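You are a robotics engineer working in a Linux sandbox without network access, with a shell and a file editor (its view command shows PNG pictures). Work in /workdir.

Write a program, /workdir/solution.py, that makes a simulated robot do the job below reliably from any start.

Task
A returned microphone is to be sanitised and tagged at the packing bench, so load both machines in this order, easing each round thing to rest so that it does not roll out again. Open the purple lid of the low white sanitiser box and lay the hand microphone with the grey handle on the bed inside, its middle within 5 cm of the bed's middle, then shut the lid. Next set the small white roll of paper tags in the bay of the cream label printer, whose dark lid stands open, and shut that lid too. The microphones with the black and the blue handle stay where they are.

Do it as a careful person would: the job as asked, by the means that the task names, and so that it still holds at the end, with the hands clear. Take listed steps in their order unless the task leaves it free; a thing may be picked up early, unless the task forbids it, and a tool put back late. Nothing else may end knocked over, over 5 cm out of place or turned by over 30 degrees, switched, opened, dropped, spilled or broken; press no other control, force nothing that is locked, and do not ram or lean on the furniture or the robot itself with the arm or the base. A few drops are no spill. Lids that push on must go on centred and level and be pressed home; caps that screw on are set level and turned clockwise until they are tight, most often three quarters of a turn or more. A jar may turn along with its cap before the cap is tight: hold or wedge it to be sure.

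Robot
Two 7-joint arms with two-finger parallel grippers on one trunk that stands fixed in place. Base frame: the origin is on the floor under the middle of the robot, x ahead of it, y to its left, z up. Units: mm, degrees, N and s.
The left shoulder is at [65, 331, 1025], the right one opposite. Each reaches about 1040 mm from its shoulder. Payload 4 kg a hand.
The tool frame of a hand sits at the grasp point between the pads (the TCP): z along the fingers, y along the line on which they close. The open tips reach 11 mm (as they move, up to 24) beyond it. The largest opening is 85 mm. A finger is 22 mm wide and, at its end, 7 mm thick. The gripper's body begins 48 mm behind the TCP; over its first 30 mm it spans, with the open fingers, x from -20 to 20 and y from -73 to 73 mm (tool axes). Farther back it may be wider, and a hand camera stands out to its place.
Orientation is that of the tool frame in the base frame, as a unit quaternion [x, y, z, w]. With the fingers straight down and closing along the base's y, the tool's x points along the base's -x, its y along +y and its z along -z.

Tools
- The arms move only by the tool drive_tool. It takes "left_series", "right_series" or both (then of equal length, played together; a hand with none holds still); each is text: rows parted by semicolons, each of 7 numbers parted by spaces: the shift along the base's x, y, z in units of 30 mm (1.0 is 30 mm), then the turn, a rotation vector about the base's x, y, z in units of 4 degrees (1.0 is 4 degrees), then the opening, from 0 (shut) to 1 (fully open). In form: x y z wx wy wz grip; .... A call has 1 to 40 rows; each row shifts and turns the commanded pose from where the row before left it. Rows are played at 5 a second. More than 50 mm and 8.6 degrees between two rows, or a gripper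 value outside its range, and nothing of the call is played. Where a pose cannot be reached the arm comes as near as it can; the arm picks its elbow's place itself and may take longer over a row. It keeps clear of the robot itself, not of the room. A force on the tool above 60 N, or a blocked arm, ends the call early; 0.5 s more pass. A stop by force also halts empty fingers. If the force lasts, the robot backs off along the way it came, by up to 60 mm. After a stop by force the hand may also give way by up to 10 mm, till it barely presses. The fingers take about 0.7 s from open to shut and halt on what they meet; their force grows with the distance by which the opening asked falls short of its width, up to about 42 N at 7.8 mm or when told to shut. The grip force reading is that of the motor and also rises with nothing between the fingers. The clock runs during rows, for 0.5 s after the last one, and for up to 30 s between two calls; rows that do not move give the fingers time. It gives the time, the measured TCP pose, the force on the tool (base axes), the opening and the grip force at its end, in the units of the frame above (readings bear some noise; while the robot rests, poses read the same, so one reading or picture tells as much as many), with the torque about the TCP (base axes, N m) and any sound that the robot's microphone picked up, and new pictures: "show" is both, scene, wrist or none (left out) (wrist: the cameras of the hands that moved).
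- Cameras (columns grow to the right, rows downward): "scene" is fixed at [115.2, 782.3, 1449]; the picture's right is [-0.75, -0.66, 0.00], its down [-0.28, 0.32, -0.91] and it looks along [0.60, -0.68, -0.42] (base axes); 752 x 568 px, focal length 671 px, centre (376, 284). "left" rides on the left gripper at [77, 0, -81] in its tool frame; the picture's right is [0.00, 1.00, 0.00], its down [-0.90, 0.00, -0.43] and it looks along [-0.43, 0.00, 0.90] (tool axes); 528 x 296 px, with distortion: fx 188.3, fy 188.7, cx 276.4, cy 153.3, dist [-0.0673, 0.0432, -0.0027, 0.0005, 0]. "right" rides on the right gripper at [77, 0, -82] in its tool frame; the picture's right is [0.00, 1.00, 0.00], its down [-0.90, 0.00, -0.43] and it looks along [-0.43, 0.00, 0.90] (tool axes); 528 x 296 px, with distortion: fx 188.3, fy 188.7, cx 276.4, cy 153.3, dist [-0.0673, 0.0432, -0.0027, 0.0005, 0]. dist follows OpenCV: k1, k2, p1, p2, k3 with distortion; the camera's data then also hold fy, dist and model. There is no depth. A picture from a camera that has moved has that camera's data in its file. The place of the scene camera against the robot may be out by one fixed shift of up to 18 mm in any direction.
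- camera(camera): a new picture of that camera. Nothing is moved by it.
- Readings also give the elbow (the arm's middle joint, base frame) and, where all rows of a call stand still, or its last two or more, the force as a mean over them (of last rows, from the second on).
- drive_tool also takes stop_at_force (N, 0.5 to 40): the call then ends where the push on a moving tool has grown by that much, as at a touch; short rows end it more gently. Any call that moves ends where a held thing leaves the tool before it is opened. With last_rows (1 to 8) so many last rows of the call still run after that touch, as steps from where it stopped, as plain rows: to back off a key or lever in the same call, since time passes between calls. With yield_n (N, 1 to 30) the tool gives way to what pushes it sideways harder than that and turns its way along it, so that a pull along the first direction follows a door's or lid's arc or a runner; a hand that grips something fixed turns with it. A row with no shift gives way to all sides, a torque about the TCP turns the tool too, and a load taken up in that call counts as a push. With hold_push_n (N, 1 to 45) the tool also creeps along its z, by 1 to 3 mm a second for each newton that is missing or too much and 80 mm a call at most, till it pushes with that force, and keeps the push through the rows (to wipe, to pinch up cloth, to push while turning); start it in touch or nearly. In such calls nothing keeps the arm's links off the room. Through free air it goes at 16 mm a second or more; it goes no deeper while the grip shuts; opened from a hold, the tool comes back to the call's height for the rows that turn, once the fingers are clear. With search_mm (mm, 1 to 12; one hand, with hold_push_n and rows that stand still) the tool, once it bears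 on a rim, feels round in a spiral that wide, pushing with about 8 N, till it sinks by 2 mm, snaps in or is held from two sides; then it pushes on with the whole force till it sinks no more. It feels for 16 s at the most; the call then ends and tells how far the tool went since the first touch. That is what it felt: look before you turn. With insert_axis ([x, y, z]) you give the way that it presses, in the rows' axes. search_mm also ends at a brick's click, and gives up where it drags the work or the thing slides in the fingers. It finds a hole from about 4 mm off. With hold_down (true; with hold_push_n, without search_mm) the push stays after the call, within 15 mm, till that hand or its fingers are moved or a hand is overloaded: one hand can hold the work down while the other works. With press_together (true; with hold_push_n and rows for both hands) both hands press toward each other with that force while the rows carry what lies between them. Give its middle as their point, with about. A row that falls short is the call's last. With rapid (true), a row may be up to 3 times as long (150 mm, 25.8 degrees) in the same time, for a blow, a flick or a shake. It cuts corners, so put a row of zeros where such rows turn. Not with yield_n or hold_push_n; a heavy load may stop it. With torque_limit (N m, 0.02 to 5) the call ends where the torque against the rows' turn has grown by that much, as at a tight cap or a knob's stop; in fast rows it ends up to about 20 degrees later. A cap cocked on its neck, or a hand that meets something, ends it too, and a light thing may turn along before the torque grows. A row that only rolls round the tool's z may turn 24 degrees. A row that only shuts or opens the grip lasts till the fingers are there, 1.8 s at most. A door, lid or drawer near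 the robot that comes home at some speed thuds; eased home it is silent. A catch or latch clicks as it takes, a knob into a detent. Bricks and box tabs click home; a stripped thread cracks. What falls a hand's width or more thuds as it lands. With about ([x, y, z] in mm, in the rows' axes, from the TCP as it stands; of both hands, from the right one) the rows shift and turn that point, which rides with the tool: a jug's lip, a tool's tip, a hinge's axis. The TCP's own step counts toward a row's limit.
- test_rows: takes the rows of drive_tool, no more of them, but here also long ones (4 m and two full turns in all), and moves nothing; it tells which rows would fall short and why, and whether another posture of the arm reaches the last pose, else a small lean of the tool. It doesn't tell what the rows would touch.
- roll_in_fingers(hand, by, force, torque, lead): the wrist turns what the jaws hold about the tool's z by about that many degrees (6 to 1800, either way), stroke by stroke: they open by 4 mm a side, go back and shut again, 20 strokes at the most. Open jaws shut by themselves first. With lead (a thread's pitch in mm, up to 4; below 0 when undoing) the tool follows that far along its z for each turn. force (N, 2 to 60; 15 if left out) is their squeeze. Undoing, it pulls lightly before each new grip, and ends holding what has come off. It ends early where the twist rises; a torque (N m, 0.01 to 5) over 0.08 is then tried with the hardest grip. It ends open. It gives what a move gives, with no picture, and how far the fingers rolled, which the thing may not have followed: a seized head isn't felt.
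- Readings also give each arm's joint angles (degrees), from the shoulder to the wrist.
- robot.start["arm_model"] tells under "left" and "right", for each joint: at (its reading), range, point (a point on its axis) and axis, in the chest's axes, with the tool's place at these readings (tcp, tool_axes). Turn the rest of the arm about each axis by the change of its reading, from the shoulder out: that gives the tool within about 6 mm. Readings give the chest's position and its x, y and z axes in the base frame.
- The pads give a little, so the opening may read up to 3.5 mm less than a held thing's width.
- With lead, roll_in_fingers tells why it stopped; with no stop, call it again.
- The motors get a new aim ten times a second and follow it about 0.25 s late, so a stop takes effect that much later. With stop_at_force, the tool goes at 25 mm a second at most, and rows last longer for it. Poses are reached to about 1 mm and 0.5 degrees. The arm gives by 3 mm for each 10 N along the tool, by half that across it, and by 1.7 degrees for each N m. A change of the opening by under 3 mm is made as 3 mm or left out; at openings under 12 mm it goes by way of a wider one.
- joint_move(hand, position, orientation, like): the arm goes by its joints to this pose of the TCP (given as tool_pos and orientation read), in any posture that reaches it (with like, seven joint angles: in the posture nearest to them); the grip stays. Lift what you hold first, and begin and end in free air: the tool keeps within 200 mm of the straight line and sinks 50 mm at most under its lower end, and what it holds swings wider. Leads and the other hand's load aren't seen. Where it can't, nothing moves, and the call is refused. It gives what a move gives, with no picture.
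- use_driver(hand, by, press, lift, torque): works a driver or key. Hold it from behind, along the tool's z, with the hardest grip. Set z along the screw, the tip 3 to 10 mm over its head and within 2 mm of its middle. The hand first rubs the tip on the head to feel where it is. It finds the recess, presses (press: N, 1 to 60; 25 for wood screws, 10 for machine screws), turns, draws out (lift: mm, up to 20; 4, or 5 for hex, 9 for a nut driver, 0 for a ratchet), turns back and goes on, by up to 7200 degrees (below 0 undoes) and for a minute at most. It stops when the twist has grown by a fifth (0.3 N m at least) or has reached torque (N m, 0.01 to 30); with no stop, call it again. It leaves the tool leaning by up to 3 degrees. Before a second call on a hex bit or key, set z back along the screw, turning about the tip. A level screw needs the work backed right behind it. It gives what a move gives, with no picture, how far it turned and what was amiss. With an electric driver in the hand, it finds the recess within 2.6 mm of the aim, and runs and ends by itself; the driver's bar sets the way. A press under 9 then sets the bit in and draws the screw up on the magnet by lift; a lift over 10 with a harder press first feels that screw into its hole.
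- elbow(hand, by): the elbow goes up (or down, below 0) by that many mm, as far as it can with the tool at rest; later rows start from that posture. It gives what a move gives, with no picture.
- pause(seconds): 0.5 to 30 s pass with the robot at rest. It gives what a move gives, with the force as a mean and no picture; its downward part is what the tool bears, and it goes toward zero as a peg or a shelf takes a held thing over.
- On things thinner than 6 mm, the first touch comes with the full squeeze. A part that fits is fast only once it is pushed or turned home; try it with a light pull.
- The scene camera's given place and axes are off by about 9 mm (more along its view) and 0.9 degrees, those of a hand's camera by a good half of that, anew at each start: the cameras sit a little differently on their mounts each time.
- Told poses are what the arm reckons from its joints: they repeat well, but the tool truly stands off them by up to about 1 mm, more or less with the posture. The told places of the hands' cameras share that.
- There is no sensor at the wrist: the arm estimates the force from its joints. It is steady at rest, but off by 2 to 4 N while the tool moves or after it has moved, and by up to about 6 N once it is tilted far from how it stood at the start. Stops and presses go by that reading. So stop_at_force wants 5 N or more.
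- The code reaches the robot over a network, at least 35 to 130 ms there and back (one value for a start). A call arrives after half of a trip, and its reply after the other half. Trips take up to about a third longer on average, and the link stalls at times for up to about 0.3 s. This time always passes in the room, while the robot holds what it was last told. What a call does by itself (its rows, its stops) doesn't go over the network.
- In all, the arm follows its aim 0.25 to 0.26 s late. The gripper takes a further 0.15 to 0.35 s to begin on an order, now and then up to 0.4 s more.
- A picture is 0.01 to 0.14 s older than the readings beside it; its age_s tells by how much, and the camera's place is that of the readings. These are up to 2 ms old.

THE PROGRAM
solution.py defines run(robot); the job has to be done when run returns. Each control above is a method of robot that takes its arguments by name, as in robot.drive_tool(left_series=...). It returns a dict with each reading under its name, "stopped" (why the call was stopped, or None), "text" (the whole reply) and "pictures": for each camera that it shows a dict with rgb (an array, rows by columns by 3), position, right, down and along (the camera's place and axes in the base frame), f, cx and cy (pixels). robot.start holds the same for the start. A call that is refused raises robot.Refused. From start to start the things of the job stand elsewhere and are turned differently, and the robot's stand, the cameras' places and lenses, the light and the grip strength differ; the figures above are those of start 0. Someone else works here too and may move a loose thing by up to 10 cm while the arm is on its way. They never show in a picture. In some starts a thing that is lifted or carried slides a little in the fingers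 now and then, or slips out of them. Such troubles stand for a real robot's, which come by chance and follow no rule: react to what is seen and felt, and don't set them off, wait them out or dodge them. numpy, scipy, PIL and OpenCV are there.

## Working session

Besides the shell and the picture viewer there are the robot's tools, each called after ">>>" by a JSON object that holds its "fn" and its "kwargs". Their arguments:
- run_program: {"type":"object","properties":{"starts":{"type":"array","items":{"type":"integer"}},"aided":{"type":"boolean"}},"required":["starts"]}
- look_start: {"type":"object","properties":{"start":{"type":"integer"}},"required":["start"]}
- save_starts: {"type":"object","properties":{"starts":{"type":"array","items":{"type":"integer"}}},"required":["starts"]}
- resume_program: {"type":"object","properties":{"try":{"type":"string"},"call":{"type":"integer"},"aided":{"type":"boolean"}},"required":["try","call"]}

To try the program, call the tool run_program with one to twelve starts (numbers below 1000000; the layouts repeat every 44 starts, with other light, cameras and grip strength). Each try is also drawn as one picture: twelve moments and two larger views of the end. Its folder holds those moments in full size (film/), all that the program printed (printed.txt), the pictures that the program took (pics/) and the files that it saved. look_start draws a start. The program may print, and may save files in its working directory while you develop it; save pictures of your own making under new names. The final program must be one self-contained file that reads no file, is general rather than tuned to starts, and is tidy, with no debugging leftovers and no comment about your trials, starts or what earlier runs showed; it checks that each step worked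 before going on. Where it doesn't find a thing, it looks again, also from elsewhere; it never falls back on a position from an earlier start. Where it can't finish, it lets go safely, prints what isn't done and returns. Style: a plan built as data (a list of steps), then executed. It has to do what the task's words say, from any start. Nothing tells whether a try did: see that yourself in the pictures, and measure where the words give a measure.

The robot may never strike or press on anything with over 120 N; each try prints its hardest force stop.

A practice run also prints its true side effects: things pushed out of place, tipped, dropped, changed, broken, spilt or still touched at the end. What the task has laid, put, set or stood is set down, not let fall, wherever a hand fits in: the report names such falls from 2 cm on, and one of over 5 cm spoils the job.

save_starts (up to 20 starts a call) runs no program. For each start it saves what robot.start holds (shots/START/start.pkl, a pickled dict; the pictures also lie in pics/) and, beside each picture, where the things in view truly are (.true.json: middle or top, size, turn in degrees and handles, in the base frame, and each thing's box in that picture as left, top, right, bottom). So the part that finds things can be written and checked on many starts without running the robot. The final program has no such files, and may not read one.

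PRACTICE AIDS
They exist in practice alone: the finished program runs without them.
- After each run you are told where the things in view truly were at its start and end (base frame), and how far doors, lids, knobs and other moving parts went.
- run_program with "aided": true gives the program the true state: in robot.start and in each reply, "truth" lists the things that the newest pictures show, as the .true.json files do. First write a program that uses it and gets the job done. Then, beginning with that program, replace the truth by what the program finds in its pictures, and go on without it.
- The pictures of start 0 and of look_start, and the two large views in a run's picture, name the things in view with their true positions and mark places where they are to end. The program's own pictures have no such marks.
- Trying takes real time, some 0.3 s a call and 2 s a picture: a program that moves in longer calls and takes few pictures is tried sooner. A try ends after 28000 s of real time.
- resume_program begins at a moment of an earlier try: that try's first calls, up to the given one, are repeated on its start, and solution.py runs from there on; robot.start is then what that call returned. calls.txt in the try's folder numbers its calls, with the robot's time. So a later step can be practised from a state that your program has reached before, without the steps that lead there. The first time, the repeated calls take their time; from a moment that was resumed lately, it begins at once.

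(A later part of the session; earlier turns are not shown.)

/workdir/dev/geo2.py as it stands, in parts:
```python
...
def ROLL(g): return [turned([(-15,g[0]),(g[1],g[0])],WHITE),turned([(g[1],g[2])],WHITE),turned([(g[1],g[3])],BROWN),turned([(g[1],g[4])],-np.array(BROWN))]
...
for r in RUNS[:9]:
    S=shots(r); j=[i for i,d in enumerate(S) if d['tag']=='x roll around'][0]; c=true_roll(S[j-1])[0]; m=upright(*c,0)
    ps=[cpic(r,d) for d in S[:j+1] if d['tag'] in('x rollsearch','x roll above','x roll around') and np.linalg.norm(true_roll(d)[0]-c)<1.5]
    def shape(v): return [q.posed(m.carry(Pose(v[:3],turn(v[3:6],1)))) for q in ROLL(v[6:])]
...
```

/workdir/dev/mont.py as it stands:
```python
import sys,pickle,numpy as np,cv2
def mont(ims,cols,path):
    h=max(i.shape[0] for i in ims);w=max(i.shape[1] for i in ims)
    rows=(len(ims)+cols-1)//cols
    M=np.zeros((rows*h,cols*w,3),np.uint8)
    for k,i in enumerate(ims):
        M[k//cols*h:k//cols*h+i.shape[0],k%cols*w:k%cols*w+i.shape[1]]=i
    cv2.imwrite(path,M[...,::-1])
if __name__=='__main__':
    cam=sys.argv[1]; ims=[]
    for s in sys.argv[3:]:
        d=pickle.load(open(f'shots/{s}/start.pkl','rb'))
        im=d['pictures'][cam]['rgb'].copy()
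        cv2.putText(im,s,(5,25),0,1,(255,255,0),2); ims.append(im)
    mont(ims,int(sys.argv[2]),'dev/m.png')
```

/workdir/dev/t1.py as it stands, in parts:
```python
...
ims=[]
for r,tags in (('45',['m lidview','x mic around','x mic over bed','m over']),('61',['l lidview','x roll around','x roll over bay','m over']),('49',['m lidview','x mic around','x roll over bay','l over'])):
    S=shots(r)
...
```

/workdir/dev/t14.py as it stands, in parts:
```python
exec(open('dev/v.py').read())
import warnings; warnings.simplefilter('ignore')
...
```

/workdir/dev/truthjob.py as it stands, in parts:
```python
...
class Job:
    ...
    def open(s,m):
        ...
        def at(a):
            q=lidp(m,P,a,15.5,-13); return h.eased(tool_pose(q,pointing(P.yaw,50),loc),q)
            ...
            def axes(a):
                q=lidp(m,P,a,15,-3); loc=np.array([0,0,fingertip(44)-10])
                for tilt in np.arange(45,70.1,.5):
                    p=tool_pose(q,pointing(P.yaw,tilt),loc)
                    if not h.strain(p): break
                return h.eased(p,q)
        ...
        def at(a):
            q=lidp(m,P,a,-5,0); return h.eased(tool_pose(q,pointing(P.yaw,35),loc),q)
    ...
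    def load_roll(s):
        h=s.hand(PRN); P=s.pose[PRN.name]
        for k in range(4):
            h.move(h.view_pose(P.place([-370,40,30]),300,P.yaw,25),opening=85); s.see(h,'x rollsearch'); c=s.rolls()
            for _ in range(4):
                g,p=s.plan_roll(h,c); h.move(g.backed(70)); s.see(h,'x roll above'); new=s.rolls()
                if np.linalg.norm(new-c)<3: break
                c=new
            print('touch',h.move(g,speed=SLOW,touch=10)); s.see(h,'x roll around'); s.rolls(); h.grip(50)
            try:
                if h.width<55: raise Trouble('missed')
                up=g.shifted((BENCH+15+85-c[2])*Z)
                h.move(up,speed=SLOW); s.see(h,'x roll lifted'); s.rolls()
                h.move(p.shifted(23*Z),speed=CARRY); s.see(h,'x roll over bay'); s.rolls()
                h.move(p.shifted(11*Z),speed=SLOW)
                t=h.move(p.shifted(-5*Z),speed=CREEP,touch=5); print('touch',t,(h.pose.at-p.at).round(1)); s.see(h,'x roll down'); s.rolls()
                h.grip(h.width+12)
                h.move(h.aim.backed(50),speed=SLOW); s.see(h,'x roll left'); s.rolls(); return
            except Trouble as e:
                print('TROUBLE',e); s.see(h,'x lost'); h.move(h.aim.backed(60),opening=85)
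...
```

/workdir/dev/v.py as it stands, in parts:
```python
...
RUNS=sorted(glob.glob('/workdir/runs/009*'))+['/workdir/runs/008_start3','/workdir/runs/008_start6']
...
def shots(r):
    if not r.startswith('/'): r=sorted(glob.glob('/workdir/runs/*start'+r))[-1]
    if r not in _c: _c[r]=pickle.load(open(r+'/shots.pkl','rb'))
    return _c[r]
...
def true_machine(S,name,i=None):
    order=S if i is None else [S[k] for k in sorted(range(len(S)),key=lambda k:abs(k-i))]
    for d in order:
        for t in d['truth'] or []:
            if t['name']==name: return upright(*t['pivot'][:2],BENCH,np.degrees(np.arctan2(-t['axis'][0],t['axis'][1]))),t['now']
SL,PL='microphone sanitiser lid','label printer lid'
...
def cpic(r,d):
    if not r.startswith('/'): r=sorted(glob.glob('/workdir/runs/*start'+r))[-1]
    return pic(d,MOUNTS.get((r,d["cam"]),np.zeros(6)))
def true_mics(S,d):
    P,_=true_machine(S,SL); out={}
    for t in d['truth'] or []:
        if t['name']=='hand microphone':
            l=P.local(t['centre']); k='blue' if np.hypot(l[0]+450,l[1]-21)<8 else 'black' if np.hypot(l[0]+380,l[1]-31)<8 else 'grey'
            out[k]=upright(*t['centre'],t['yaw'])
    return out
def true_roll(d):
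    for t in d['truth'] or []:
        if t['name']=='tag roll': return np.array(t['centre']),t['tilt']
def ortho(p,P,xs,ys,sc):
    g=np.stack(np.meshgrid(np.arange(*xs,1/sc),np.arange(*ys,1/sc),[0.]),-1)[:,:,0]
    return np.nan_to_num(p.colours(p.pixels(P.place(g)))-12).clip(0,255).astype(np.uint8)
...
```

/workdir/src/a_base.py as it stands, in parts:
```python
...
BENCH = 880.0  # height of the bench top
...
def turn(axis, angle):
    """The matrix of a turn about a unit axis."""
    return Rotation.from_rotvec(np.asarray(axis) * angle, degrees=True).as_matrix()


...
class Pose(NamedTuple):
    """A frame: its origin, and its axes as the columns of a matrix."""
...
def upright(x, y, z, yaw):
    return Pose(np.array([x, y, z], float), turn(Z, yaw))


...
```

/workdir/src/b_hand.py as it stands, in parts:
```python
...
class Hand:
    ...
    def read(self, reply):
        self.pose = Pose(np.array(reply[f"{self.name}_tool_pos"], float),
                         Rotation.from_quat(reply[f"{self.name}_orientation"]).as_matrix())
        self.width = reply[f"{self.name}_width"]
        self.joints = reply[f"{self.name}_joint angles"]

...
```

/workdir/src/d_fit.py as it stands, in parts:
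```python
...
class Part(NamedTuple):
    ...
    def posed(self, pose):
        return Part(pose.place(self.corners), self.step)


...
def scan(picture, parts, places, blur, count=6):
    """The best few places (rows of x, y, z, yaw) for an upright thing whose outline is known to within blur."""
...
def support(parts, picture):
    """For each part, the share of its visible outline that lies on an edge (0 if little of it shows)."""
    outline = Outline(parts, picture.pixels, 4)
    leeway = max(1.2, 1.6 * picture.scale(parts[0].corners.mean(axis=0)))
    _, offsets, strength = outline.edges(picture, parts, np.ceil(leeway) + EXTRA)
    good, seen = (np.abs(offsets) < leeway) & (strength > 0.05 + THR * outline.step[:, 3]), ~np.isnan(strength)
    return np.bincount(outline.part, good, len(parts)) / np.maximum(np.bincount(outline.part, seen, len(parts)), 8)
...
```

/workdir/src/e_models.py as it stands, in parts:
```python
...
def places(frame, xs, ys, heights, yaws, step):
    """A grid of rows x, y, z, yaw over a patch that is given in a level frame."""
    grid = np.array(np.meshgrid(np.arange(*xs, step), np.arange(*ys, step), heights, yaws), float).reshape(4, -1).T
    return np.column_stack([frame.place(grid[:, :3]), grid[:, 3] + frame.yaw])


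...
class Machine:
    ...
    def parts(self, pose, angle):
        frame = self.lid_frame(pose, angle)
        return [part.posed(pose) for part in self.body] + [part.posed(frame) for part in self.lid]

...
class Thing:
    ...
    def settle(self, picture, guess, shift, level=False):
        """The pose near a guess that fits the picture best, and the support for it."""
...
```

View /workdir/start0/pics/000_scene.png

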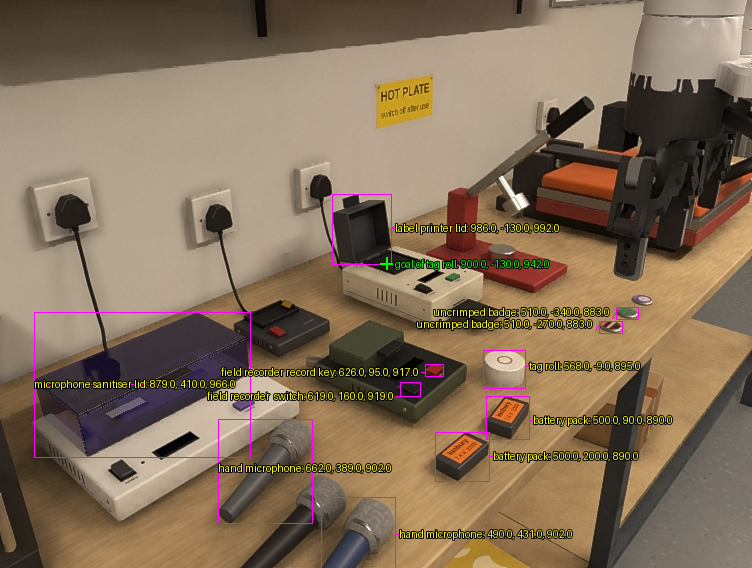

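View /workdir/dev/m.png

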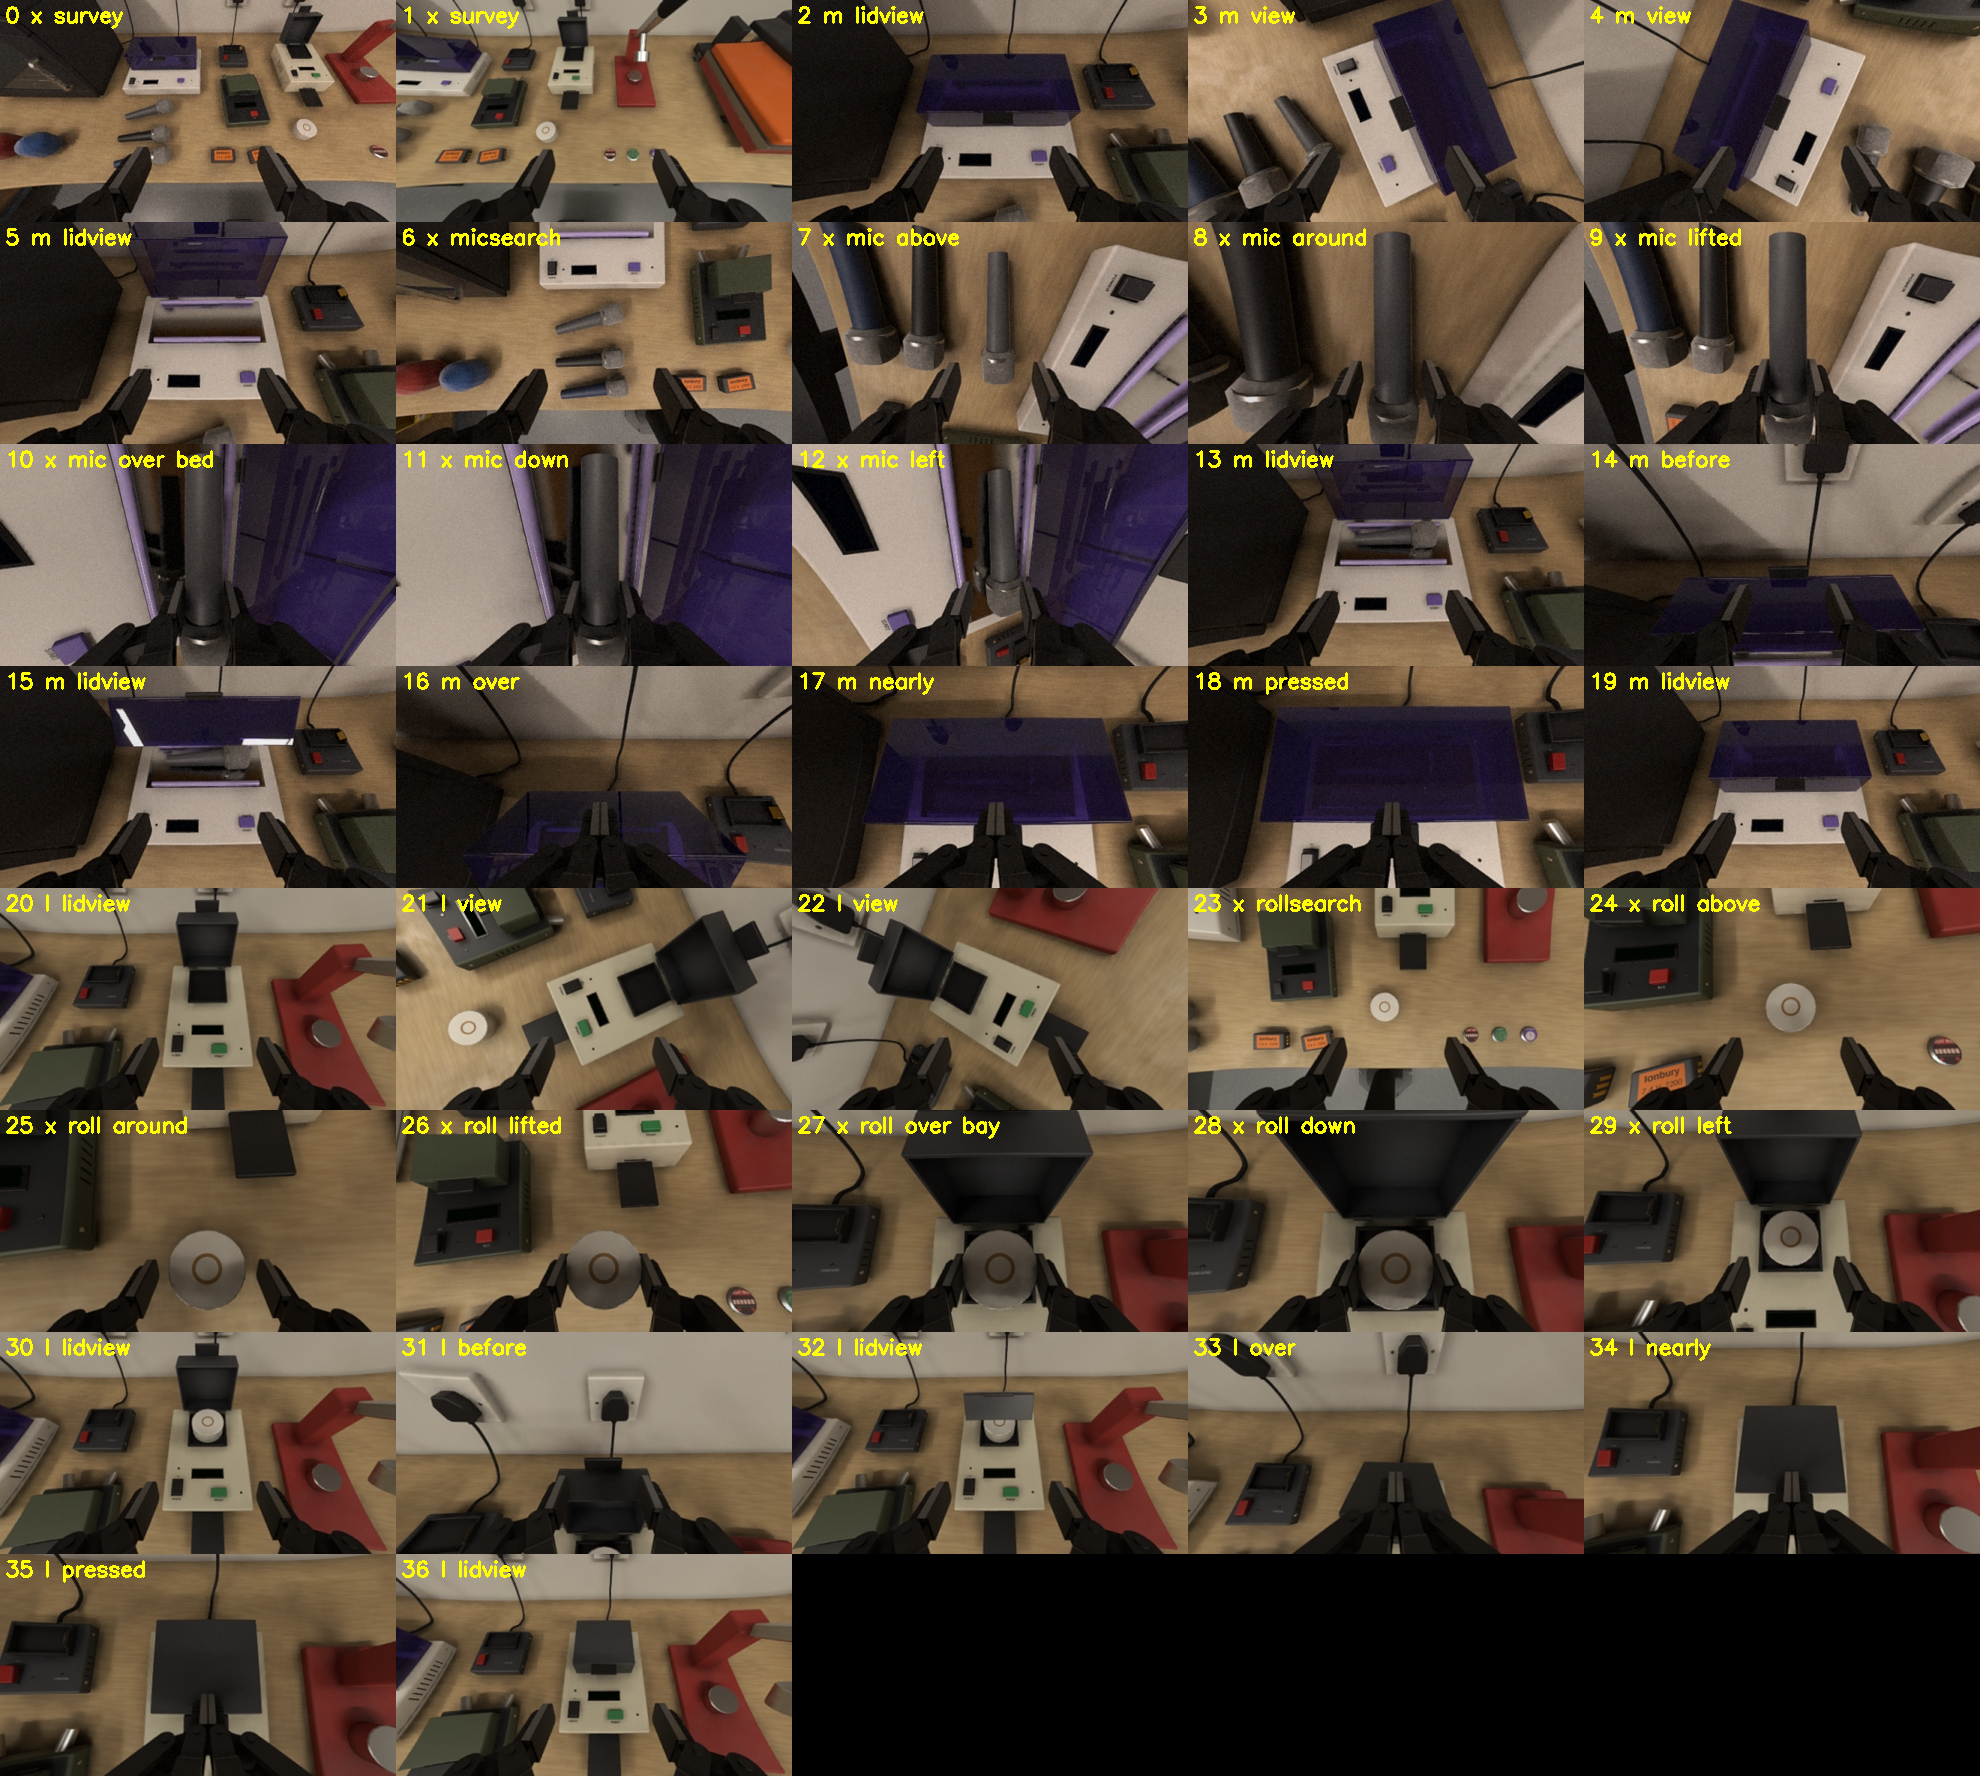

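```bash
cd /workdir; sed -i 's/np.ceil(leeway) + EXTRA)/np.ceil(leeway) + 1)/; s/0.05 + THR \* outline.step\[:, 3\]/0.05 * (1 + outline.step[:, 3])/; /^EXTRA,THR/d' src/d_fit.py
cat > dev/t15.py <<'E'
exec(open('dev/v.py').read())
import warnings; warnings.simplefilter('ignore')
np.set_printoptions(precision=2)
I=lambda v:' '.join('%.1f'%x for x in v)
def cands(T,picture,frame,xs,ys,heights,n=2):
    found=[]
    for s0,row in scan(picture,T.parts[:n],places(frame,xs,ys,np.add(heights,T.rest),T.yaws,4),4):
        _,pose=T.settle(picture,upright(*row),8)
        found.append((support([x.posed(pose) for x in T.parts],picture),pose,s0))
    return found
for r in RUNS:
    S=shots(r); P,_=true_machine(S,PL); out=[]
    for d in S:
        t=d['tag']; T=true_roll(d)
        if not T: continue
        c0,tilt=T; p=cpic(r,d); t0=time.time()
        if t=='x rollsearch': c=cands(ROLL,p,P,(-520,-200),(-250,250),[0],1)
        elif t=='x roll above': c=cands(ROLL,p,upright(*c0[:2]+[2,3],BENCH,7),(-110,110),(-110,110),[0],1)
        elif t=='l lidview' and c0[2]>930 and true_machine([d],PL)[1]>20: c=cands(ROLL,p,P,(-200,0),(-80,80),[62],1)
        elif t in('x roll around','x roll lifted','x roll over bay','x roll left'):
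            q=ROLL.settle(p,upright(*c0+[3,-3,4],0),8)[1]; c=[(support([x.posed(q) for x in ROLL.parts],p),q,0)]
        else: continue
        ok=[(s,q,s0) for s,q,s0 in c if np.linalg.norm(q.at-c0)<14]; bad=[s.mean() for s,q,_ in c if np.linalg.norm(q.at-c0)>20]
        if ok:
            s,q,s0=max(ok,key=lambda e:e[0].mean()); out.append(f"{t[2:].replace('roll ','')[:6]} {s}/{max(bad+[0]):.1f} [{I(P.axes.T@(q.at-c0))} t{np.degrees(np.arccos(q.axes[2,2])):.0f}/{tilt}]")
        else: out.append(t+' MISS')
    print(r[-7:],'\n   '.join(' | '.join(out[i:i+3]) for i in range(0,len(out),3)),flush=True)
E
time python dev/t15.py
```

```text
start45 rollse [1. 1. 1.]/0.4 [0.2 -0.7 2.0 t0/0] | above [1. 1. 1.]/0.2 [-1.3 -0.9 1.4 t2/0] | around [1. 1. 1.]/0.0 [-0.6 -1.1 -0.9 t1/0]
   lifted [1. 1. 1.]/0.0 [-0.2 -1.1 -1.5 t0/0] | over b [0.82 1.   1.  ]/0.0 [-0.4 -0.4 -0.4 t1/0] | left [1. 1. 1.]/0.0 [-1.2 0.1 1.4 t4/0]
   lidvie [0.77 1.   1.  ]/0.2 [-4.2 0.1 4.8 t1/0] | l lidview MISS
start48 rollse [1. 1. 1.]/0.4 [0.5 0.8 2.1 t0/0] | above [1. 1. 1.]/0.3 [-0.1 -0.1 -0.5 t2/0] | around [0.85 0.   0.  ]/0.0 [-0.4 -0.2 -1.4 t2/0]
   rollse [0.97 1.   1.  ]/0.4 [-0.5 2.1 2.6 t1/0] | above [1. 1. 1.]/0.3 [0.0 -0.5 -1.0 t2/0] | around [1. 1. 1.]/0.0 [0.4 -0.8 -1.2 t0/0]
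   lifted [1. 1. 1.]/0.0 [0.7 -0.8 -0.6 t1/0] | over b [0.51 1.   1.  ]/0.0 [1.0 -0.4 -0.5 t2/0] | left [1. 1. 1.]/0.0 [-0.0 -0.1 -0.6 t1/0]
   lidvie [0.83 1.   1.  ]/0.3 [-3.4 0.1 3.2 t0/0] | lidvie [0.71 0.42 0.08]/0.3 [-8.3 0.1 -8.6 t8/0]
start49 rollse [1. 1. 1.]/0.5 [0.4 -1.1 2.5 t1/0] | above [1. 1. 1.]/0.4 [-0.1 -0.4 -0.5 t1/0] | around [1. 1. 1.]/0.0 [0.3 -0.4 -0.6 t1/0]
   lifted [0.97 1.   1.  ]/0.0 [0.5 -0.3 0.2 t1/0] | over b [0.56 1.   1.  ]/0.0 [0.2 -0.9 -0.3 t2/0] | left [1. 1. 1.]/0.0 [-0.4 -0.6 -0.9 t1/0]
   lidvie [0.73 1.   1.  ]/0.3 [-3.2 -0.2 4.2 t1/0] | lidvie [0.73 0.42 0.08]/0.3 [-9.0 -1.4 -10.3 t4/0]
start52 rollse [1. 1. 1.]/0.4 [-0.8 0.5 2.4 t0/0] | above [1. 1. 1.]/0.2 [-0.8 -0.2 -1.0 t2/0] | around [0.98 1.   1.  ]/0.0 [0.5 0.3 -0.4 t0/0]
   lifted [0.97 1.   1.  ]/0.0 [0.5 -0.6 0.1 t1/0] | over b [0.54 1.   1.  ]/0.0 [1.3 -0.1 0.4 t1/0] | left [1. 1. 1.]/0.0 [0.4 -0.5 -0.4 t1/0]
   lidvie [0.79 1.   1.  ]/0.3 [-2.4 -0.4 2.0 t1/0] | l lidview MISS
start56 rollse [1. 1. 1.]/0.5 [0.5 0.8 0.1 t1/0] | above [0.96 1.   1.  ]/0.2 [-0.9 -0.3 0.1 t3/0] | around [1. 1. 1.]/0.0 [0.2 -0.1 -1.3 t1/0]
   lifted [1. 1. 1.]/0.0 [0.2 -0.4 -0.9 t1/0] | over b [0.9 1.  1. ]/0.0 [0.7 -0.3 -0.5 t1/0] | left [1. 1. 1.]/0.0 [-0.7 0.7 1.2 t3/0]
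   lidvie [0.71 1.   1.  ]/0.3 [-3.4 0.3 3.0 t1/0] | l lidview MISS
start61 rollse [1. 1. 1.]/0.5 [0.5 -0.5 2.3 t0/0] | above [1. 1. 1.]/0.3 [0.4 0.2 0.5 t2/0] | around [0.98 1.   1.  ]/0.0 [0.8 0.2 -0.3 t1/0]
   rollse [1. 1. 1.]/0.4 [1.1 -1.1 2.1 t1/0] | above [1. 1. 1.]/0.3 [0.4 -0.3 0.3 t2/0] | around [1. 1. 1.]/0.0 [1.3 -0.2 -0.2 t1/0]
   lifted [0.95 1.   1.  ]/0.0 [0.9 -0.9 1.2 t2/0] | over b [0.56 1.   1.  ]/0.0 [0.7 -0.1 0.7 t2/0] | left [1. 1. 1.]/0.0 [-0.2 0.3 0.4 t1/0]
   lidvie [0.71 1.   1.  ]/0.3 [-4.3 0.3 4.9 t1/0] | lidvie [0.68 0.42 0.08]/0.3 [-9.3 0.0 -9.5 t3/0]
start77 rollse [1. 1. 1.]/0.5 [0.7 -0.3 0.8 t2/0] | above [1. 1. 1.]/0.4 [-0.3 0.0 0.6 t3/0] | around [1. 1. 1.]/0.0 [0.3 -0.3 -1.1 t2/0]
   rollse [1. 1. 1.]/0.5 [0.4 0.1 0.6 t1/0] | above [1. 1. 1.]/0.4 [-0.6 0.3 1.1 t2/0] | around [1. 1. 1.]/0.0 [0.2 0.1 -0.8 t2/0]
   lifted [1. 1. 1.]/0.0 [0.1 0.5 -1.4 t1/0] | x rollsearch MISS | x roll above MISS
   around [0.87 1.   1.  ]/0.0 [0.5 -0.1 -1.1 t10/9] | lifted [1. 1. 1.]/0.0 [0.3 -0.4 -1.1 t9/9] | over b [0.82 1.   1.  ]/0.0 [0.7 -0.1 -0.9 t10/9]
   left [1. 1. 1.]/0.0 [0.1 -0.5 1.3 t3/0] | lidvie [0.83 1.   1.  ]/0.3 [-2.8 0.0 2.6 t0/0] | l lidview MISS
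start79 rollse [1. 1. 1.]/0.5 [0.7 2.0 3.9 t1/0] | above [1. 1. 1.]/0.2 [-1.6 -0.5 1.6 t2/0] | around [1. 1. 1.]/0.0 [-0.2 -0.8 -1.0 t1/0]
   lifted [1. 1. 1.]/0.0 [-0.2 -0.5 -1.6 t0/0] | over b [0.75 1.   1.  ]/0.0 [-0.9 -0.2 -0.5 t0/0] | left [1. 1. 1.]/0.0 [-1.9 0.2 1.7 t3/0]
   lidvie [0.71 1.   1.  ]/0.2 [-4.9 0.6 5.6 t1/0] | l lidview MISS
_start3 rollse [0.94 1.   1.  ]/0.5 [-0.2 0.9 2.7 t1/0] | above [1. 1. 1.]/0.3 [-0.7 -1.2 -1.2 t3/0] | around [1. 1. 1.]/0.0 [-0.0 -1.6 -1.2 t1/0]
   lifted [1. 1. 1.]/0.0 [0.3 -1.0 -0.4 t1/0] | over b [0.53 1.   1.  ]/0.0 [0.7 0.2 -0.2 t3/0] | left [1. 1. 1.]/0.0 [0.4 0.0 -1.0 t1/0]
   lidvie [0.75 1.   1.  ]/0.2 [-2.0 -0.1 2.3 t0/0] | l lidview MISS
_start6 
real	0m15.166s
user	0m15.907s
sys	0m0.472s
```

```bash
cd /workdir; for r in runs/009* runs/008* runs/007* runs/006* runs/005*; do echo $r; [ -f $r/log.txt ] && grep -E "pic |mic \[" $r/log.txt | grep -A1 -E "mic (down|left)|m (lidview|before|over|nearly|pressed)" | grep -v '^--' | paste - - | sed 's/  */ /g' | awk '{printf "%s%s:%s%s%s%s ", $5,$6,$(NF-4),$(NF-3),$(NF-2),$(NF-1)}END{print ""}' | tr -d '[]()' | sed 's/\.0//g' | cut -d' ' -f3- ; done
```

```text
runs/009_start45
xmic:873,404,945,-91, xmic:884,405,942,-90, mlidview:884,405,942,-90, mbefore:884,405,942,-90, mlidview:884,405,942,-90, mover:884,405,942,-90, mnearly:884,405,942,-90, mpressed:884,405,942,-90, mlidview:884,405,942,-90, 
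runs/009_start48
xmic:871,-370,943,-135, xmic:873,-372,942,-135, mlidview:873,-372,942,-135, mbefore:873,-372,942,-135, mlidview:873,-373,942,-135, mover:873,-373,942,-135, mnearly:873,-373,942,-135, mpressed:873,-373,942,-135, mlidview:873,-373,942,-135, 
runs/009_start49
xmic:370,872,943,-45, xmic:372,874,942,-45, mlidview:372,874,942,-45, mbefore:372,874,942,-45, mlidview:372,874,942,-45, mover:372,874,942,-45, mnearly:372,874,942,-45, mpressed:372,874,942,-45, mlidview:372,874,942,-45, 
runs/009_start52
xmic:370,870,943,-45, xmic:373,873,942,-45, mlidview:373,873,942,-45, mbefore:373,873,942,-45, mlidview:373,873,942,-45, mover:373,873,942,-45, mnearly:373,873,942,-45, mpressed:373,873,942,-45, mlidview:373,873,942,-45, 
runs/009_start56
xmic:874,454,944,-91, xmic:885,454,942,-90, mlidview:885,454,942,-90, mbefore:885,454,942,-90, mlidview:885,454,942,-90, mover:885,454,942,-90, mnearly:885,454,942,-90, mpressed:885,454,942,-90, mlidview:885,454,942,-90, 
runs/009_start61
xmic:872,-371,942,-136, xmic:873,-372,942,-135, mlidview:873,-372,942,-135, mbefore:873,-372,942,-135, mlidview:872,-372,942,-136, mover:872,-372,942,-136, mnearly:872,-372,942,-136, mpressed:872,-372,942,-136, mlidview:872,-372,942,-136, 
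runs/009_start77
xmic:873,406,944,91, xmic:885,407,942,90, mlidview:883,407,942,90, mbefore:883,407,942,90, mlidview:884,407,942,90, mover:884,407,942,90, mnearly:884,407,942,90, mpressed:883,407,942,90, mlidview:883,407,942,90, 
runs/009_start79
xmic:875,404,944,91, xmic:883,405,942,91, mlidview:883,405,942,91, mbefore:883,405,942,91, mlidview:883,405,942,91, mover:883,405,942,91, mnearly:883,405,942,91, mpressed:883,405,942,91, mlidview:883,405,942,91, 
runs/008_start3
xmicsearch:16rightxmic 46,10:18rightxmic 45,1:pic20rightm mbefore:pic22rightm mlidview:pic24rightm mpressed:pic26rightm lview:pic27rightl 
runs/008_start6
xmicsearch:16leftxmic 90,30:18leftxmic 89,2:pic20leftm mbefore:pic21leftm 
runs/007_start132

runs/007_start176

runs/006_start88

runs/005_start44
```

```bash
cd /workdir; grep -E "pic |mic \[|TROUBLE|lid \[" runs/008_start3/log.txt | cut -c1-150 | sed -n '20,90p'; for r in runs/009*; do echo $r; grep -B3 -A6 TROUBLE $r/log.txt | grep -E "TROUBLE|mic \[|roll \[|pic" | cut -c1-110 | head -14; done
```

```text
     microphone sanitiser lid [955.0, -375.0, 924.0] 97.0
#26 pic 11 right x micsearch
     mic [([746.0, -165.0, 902.0], 32.0, 1)]
#28 pic 12 right x mic above
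     mic [([746.0, -165.0, 902.0], 32.0, 1)]
#31 pic 13 right x mic around
     mic [([746.0, -165.0, 902.0], 32.0, 1)]
#34 pic 14 right x mic lifted
     mic [([746.0, -166.0, 970.0], 32.0, 1)]
#36 pic 15 right x mic over bed
     mic [([903.0, -337.0, 970.0], 45.0, 10)]
#39 pic 16 right x mic down
     mic [([903.0, -337.0, 943.0], 46.0, 10)]
#41 pic 17 right x mic free
     mic [([905.0, -339.0, 942.0], 45.0, 1)]
#43 pic 18 right x mic left
     mic [([905.0, -339.0, 942.0], 45.0, 1)]
#45 pic 19 right m view loaded
     microphone sanitiser lid [955.0, -375.0, 924.0] 97.1
     mic [([905.0, -339.0, 942.0], 45.0, 1)]
#47 pic 20 right m lidview
     microphone sanitiser lid [955.0, -375.0, 924.0] 97.1
#49 pic 21 right m before
     microphone sanitiser lid [955.0, -375.0, 924.0] 97.1
#53 pic 22 right m pulled
     microphone sanitiser lid [955.0, -375.0, 924.0] 43.8
#57 pic 23 right m lidview
     microphone sanitiser lid [955.0, -375.0, 924.0] 43.0
#59 pic 24 right m over
     microphone sanitiser lid [955.0, -375.0, 924.0] 43.0
touch False height over shut lid [-1.   0.3 -0.5]
#61 pic 25 right m pressed
     microphone sanitiser lid [955.0, -375.0, 924.0] -0.0
#64 pic 26 right m lidview
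     microphone sanitiser lid [955.0, -375.0, 924.0] -0.0
#67 pic 27 right l view 
     label printer lid [580.0, -764.0, 944.0] 100.0
#69 pic 28 right l view 
     label printer lid [580.0, -764.0, 944.0] 100.0
#71 pic 29 right l view 
     label printer lid [580.0, -764.0, 944.0] 100.0
#73 pic 30 right l view 
     label printer lid [580.0, -764.0, 944.0] 100.0
#75 pic 31 right x rollsearch
#77 pic 32 right x roll above
#79 pic 33 right x roll around
#82 pic 34 right x roll lifted
#84 pic 35 right x roll over bay
#87 pic 36 right x roll down
#90 pic 37 right x roll left
#92 pic 38 right l view loaded
     label printer lid [580.0, -764.0, 944.0] 100.0
#94 pic 39 right l lidview
     label printer lid [580.0, -764.0, 944.0] 100.0
#96 pic 40 right l before
     label printer lid [580.0, -764.0, 944.0] 100.0
#100 pic 41 right l pulled
     label printer lid [580.0, -764.0, 944.0] 40.5
#104 pic 42 right l lidview
     label printer lid [580.0, -764.0, 944.0] 40.5
#106 pic 43 right l over
     label printer lid [580.0, -764.0, 944.0] 40.5
touch False height over shut lid [-0.2 -0.2 -0.8]
#108 pic 44 right l pressed
     label printer lid [580.0, -764.0, 944.0] -0.0
#111 pic 45 right l lidview
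     label printer lid [580.0, -764.0, 944.0] -0.0
runs/009_start45
TROUBLE the right hand stopped in row 12 (right hand): the held thing left the tool; the commanded pose is now
#91 pic 32 right l lidview
runs/009_start48
#69 pic 25 right x roll around
     roll [([272.0, -626.0, 895.0], 0)]
TROUBLE missed
#71 pic 26 right x lost
#74 pic 27 right x rollsearch
     roll [([272.0, -626.0, 895.0], 0)]
runs/009_start49
     mic [([227.0, 686.0, 902.0], -44.0, 1)]
TROUBLE the left hand stopped in row 7 (left hand): the held thing left the tool; the commanded pose is now th
#28 pic 9 left x lost
#31 pic 10 left x micsearch
     mic [([231.0, 689.0, 902.0], -45.0, 1)]
runs/009_start52
runs/009_start56
TROUBLE the left hand stopped in row 12 (left hand): the held thing left the tool; the commanded pose is now t
#47 pic 15 left m lidview
     mic [([885.0, 454.0, 942.0], -90.0, 1)]
runs/009_start61
     roll [([288.0, -469.0, 895.0], 0)]
TROUBLE the right hand stopped in row 6 (right hand): the held thing left the tool; the commanded pose is now 
#72 pic 26 right x lost
#75 pic 27 right x rollsearch
     roll [([289.0, -466.0, 895.0], 0)]
runs/009_start77
     roll [([539.0, -59.0, 895.0], 0)]
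TROUBLE the right hand stopped in row 9 (right hand): the held thing left the tool; the commanded pose is now 
#72 pic 26 right x lost
#75 pic 27 right x rollsearch
     roll [([538.0, -59.0, 895.0], 0)]
#82 pic 30 right x roll lifted
     roll [([538.0, -59.0, 980.0], 0)]
TROUBLE the right hand stopped in row 19 (right hand): the held thing left the tool; the commanded pose is now
#84 pic 31 right x lost
#87 pic 32 right x rollsearch
     roll [([875.0, -128.0, 962.0], 9)]
TROUBLE the right hand stopped in row 12 (right hand): the held thing left the tool; the commanded pose is now
#113 pic 41 right l lidview
runs/009_start79
TROUBLE the right hand stopped in row 12 (right hand): the held thing left the tool; the commanded pose is now
#95 pic 34 right l lidview
```

```bash
cd /workdir; for r in runs/00[4-8]*; do echo $r; cat $r/log.txt $r/printed.txt 2>/dev/null | grep -iE "mic" | grep -E "94[0-9]" | cut -c1-170 | uniq | head -8; done; cat runs/009_start45/printed.txt | head -20
```

```text
runs/004_start0
{'stopped': None, 'text': 'right hand would fall short: row 1, 2 (row 1: joint 4 at its end (1 is at the shoulder); short by 20.0 mm and 0.0 degrees; no clear posture rea
runs/005_start44
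runs/006_start88
runs/007_start132
runs/007_start176
runs/008_start3
     mic [([903.0, -337.0, 943.0], 46.0, 10)]
     mic [([905.0, -339.0, 942.0], 45.0, 1)]
runs/008_start6
     microphone sanitiser lid [940.0, 460.0, 924.0] -0.0
     microphone sanitiser lid [940.0, 460.0, 924.0] 31.8
     microphone sanitiser lid [940.0, 460.0, 924.0] 66.5
     microphone sanitiser lid [940.0, 460.0, 924.0] 97.1
     mic [([876.0, 449.0, 944.0], 90.0, 30)]
     mic [([883.0, 449.0, 943.0], 89.0, 13)]
     mic [([889.0, 449.0, 942.0], 89.0, 2)]
     microphone sanitiser lid [940.0, 460.0, 924.0] 97.3
```

```bash
cd /workdir; cat > dev/t16.py <<'E'
exec(open('dev/v.py').read())
for r in RUNS[-2:]:
    S=shots(r); last=None
    for i,d in enumerate(S):
        T=true_mics(S,d).get('grey'); m=true_machine([d],SL)
        if T is not None and T.at[2]>930: print(r[-7:],i,d['tag'],T.at,round(T.yaw),m and m[1])
E
python dev/t16.py; tail -30 runs/008_start6/log.txt | cut -c1-190
```

```text
_start3 14 x mic lifted [ 746. -166.  970.] 32 97.0
_start3 15 x mic over bed [ 903. -337.  970.] 45 97.0
_start3 16 x mic down [ 903. -337.  943.] 46 97.1
_start3 17 x mic free [ 905. -339.  942.] 45 97.1
_start3 18 x mic left [ 905. -339.  942.] 45 97.1
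_start3 19 m view loaded [ 905. -339.  942.] 45 97.1
_start3 20 m lidview [ 905. -339.  942.] 45 97.1
_start3 21 m before [ 905. -339.  942.] 45 97.1
_start3 22 m pulled [ 905. -339.  942.] 45 43.8
_start3 23 m lidview [ 905. -339.  942.] 45 43.0
_start3 24 m over [ 905. -339.  942.] 45 43.0
_start3 25 m pressed [ 933. -326.  942.] 44 -0.0
_start3 26 m lidview [ 933. -326.  942.] 44 -0.0
_start3 27 l view  [ 933. -326.  942.] 44 -0.0
_start3 28 l view  [ 933. -326.  942.] 44 -0.0
_start3 29 l view  [ 933. -326.  942.] 44 -0.0
_start3 30 l view  [ 933. -326.  942.] 44 -0.0
_start3 31 x rollsearch [ 933. -326.  942.] 44 -0.0
_start3 32 x roll above [ 933. -326.  942.] 44 -0.0
_start3 33 x roll around [ 933. -326.  942.] 44 -0.0
_start3 34 x roll lifted [ 933. -326.  942.] 44 -0.0
_start3 35 x roll over bay [ 933. -326.  942.] 44 -0.0
_start3 36 x roll down [ 933. -326.  942.] 44 -0.0
_start3 37 x roll left [ 933. -326.  942.] 44 -0.0
_start3 38 l view loaded [ 933. -326.  942.] 44 -0.0
_start3 39 l lidview [ 933. -326.  942.] 44 -0.0
_start3 40 l before [ 933. -326.  942.] 44 -0.0
_start3 41 l pulled [ 933. -326.  942.] 44 -0.0
_start3 42 l lidview [ 933. -326.  942.] 44 -0.0
_start3 43 l over [ 933. -326.  942.] 44 -0.0
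_start3 44 l pressed [ 933. -326.  942.] 44 -0.0
_start3 45 l lidview [ 933. -326.  942.] 44 -0.0
_start6 14 x mic lifted [637. 527. 971.] 83 97.1
_start6 15 x mic over bed [876. 449. 971.] 90 97.1
_start6 16 x mic down [876. 449. 944.] 90 97.2
_start6 17 x mic free [883. 449. 943.] 89 97.2
_start6 18 x mic left [889. 449. 942.] 89 97.3
_start6 19 m view loaded [888. 449. 942.] 89 97.3
_start6 20 m lidview [888. 449. 942.] 89 97.3
_start6 21 m before [888. 449. 942.] 89 97.3
#40 t76 l d p 869.6 464.6 956.0 F 1 -1 2 w 40.5 1 j -0 59 39 41 -48 60 -61 el 422 338 1238  
#41 pic 17 left x mic free
     mic [([883.0, 449.0, 943.0], 89.0, 13)]
#42 t78 l d p 843.3 464.9 998.8 F 0 -2 0 w 40.5 0 j 1 53 40 46 -46 61 -60 el 399 331 1274  
#43 pic 18 left x mic left
     mic [([889.0, 449.0, 942.0], 89.0, 2)]
#44 t81 l d p 766.3 460.2 1056.9 F -3 1 -0 w 85.2 0 j -2 35 23 68 -31 48 32 el 302 343 1369  
#45 pic 19 left m view loaded
     microphone sanitiser lid [940.0, 460.0, 924.0] 97.3
     mic [([888.0, 449.0, 942.0], 89.0, 1)]
#46 t83 l d p 753.5 460.8 1054.4 F -1 3 2 w 85.2 0 j -24 28 -11 95 -63 10 75 el 236 416 1397  
#47 pic 20 left m lidview
     microphone sanitiser lid [940.0, 460.0, 924.0] 97.3
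#48 t86 l d p 963.6 461.7 1078.5 F -2 1 1 w 62.4 0 j -7 53 14 48 -51 24 45 el 393 377 1278  
#49 pic 21 left m before
     microphone sanitiser lid [940.0, 460.0, 924.0] 97.3
#50 t89 l d p 1003.3 461.0 1056.3 F -2 0 1 w 62.4 0 j -6 62 18 34 -48 29 36 el 428 378 1224  
touch False
#51 t91 l d p 1002.6 461.5 1056.8 F -0 1 -0 w 44.1 16 j -7 61 18 34 -48 29 37 el 427 378 1225  
#52 t96 l d p 882.8 460.0 1069.5 F 0 2 3 w 37.5 0 j -2 47 27 49 -41 46 32 el 371 348 1308 stopped in row 24 (left hand): the held thing left the tool; the commanded  
Traceback (most recent call last):
  File "solution.py", line 387, in run
    J.open(SAN); J.lidview(SAN); J.load_mic(); J.lidview(SAN); J.shut(SAN)
                                                               ~~~~~~^^^^^
  File "solution.py", line 294, in shut
    h.move(*[tool_pose(lidp(m,P,a,12,-3),axes(a).axes,piv) for a in np.linspace(a0,45,13)[1:]],speed=SLOW); s.see(h,m.name[0]+' pulled')
    ~~~~~~^^^^^^^^^^^^^^^^^^^^^^^^^^^^^^^^^^^^^^^^^^^^^^^^^^^^^^^^^^^^^^^^^^^^^^^^^^^^^^^^^^^^^^^^^^^^^^^^
  File "solution.py", line 184, in move
    raise Trouble(f"the {self.name} hand {reply['stopped']}")
<run_path>.Trouble: the left hand stopped in row 24 (left hand): the held thing left the tool; the commanded pose is now the measured one
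```

```bash
cd /workdir; cat > dev/t17.py <<'E'
exec(open('dev/v.py').read())
ims=[]
for r in RUNS[:9]:
    S=shots(r); P,_=true_machine(S,SL)
    for i,d in enumerate(S):
        if d['tag']=='m pressed' or (d['tag']=='m lidview' and S[i-1]['tag']=='m pressed'):
            p=cpic(r,d); o=ortho(p,Pose(P.at+62*Z,P.axes@turn(Z,90)),(-130,130),(0,120),1.5).astype(np.float32)
            o=cv2.GaussianBlur(o,(0,0),1.5); lo,hi=np.percentile(o[...,2],[3,97])
            ims.append(np.repeat(((o[...,2:]-lo)/(hi-lo)*255).clip(0,255).astype(np.uint8),3,2))
mont(ims,4,'dev/m.png')
E
python dev/t17.py
```

```text
(no output)
```

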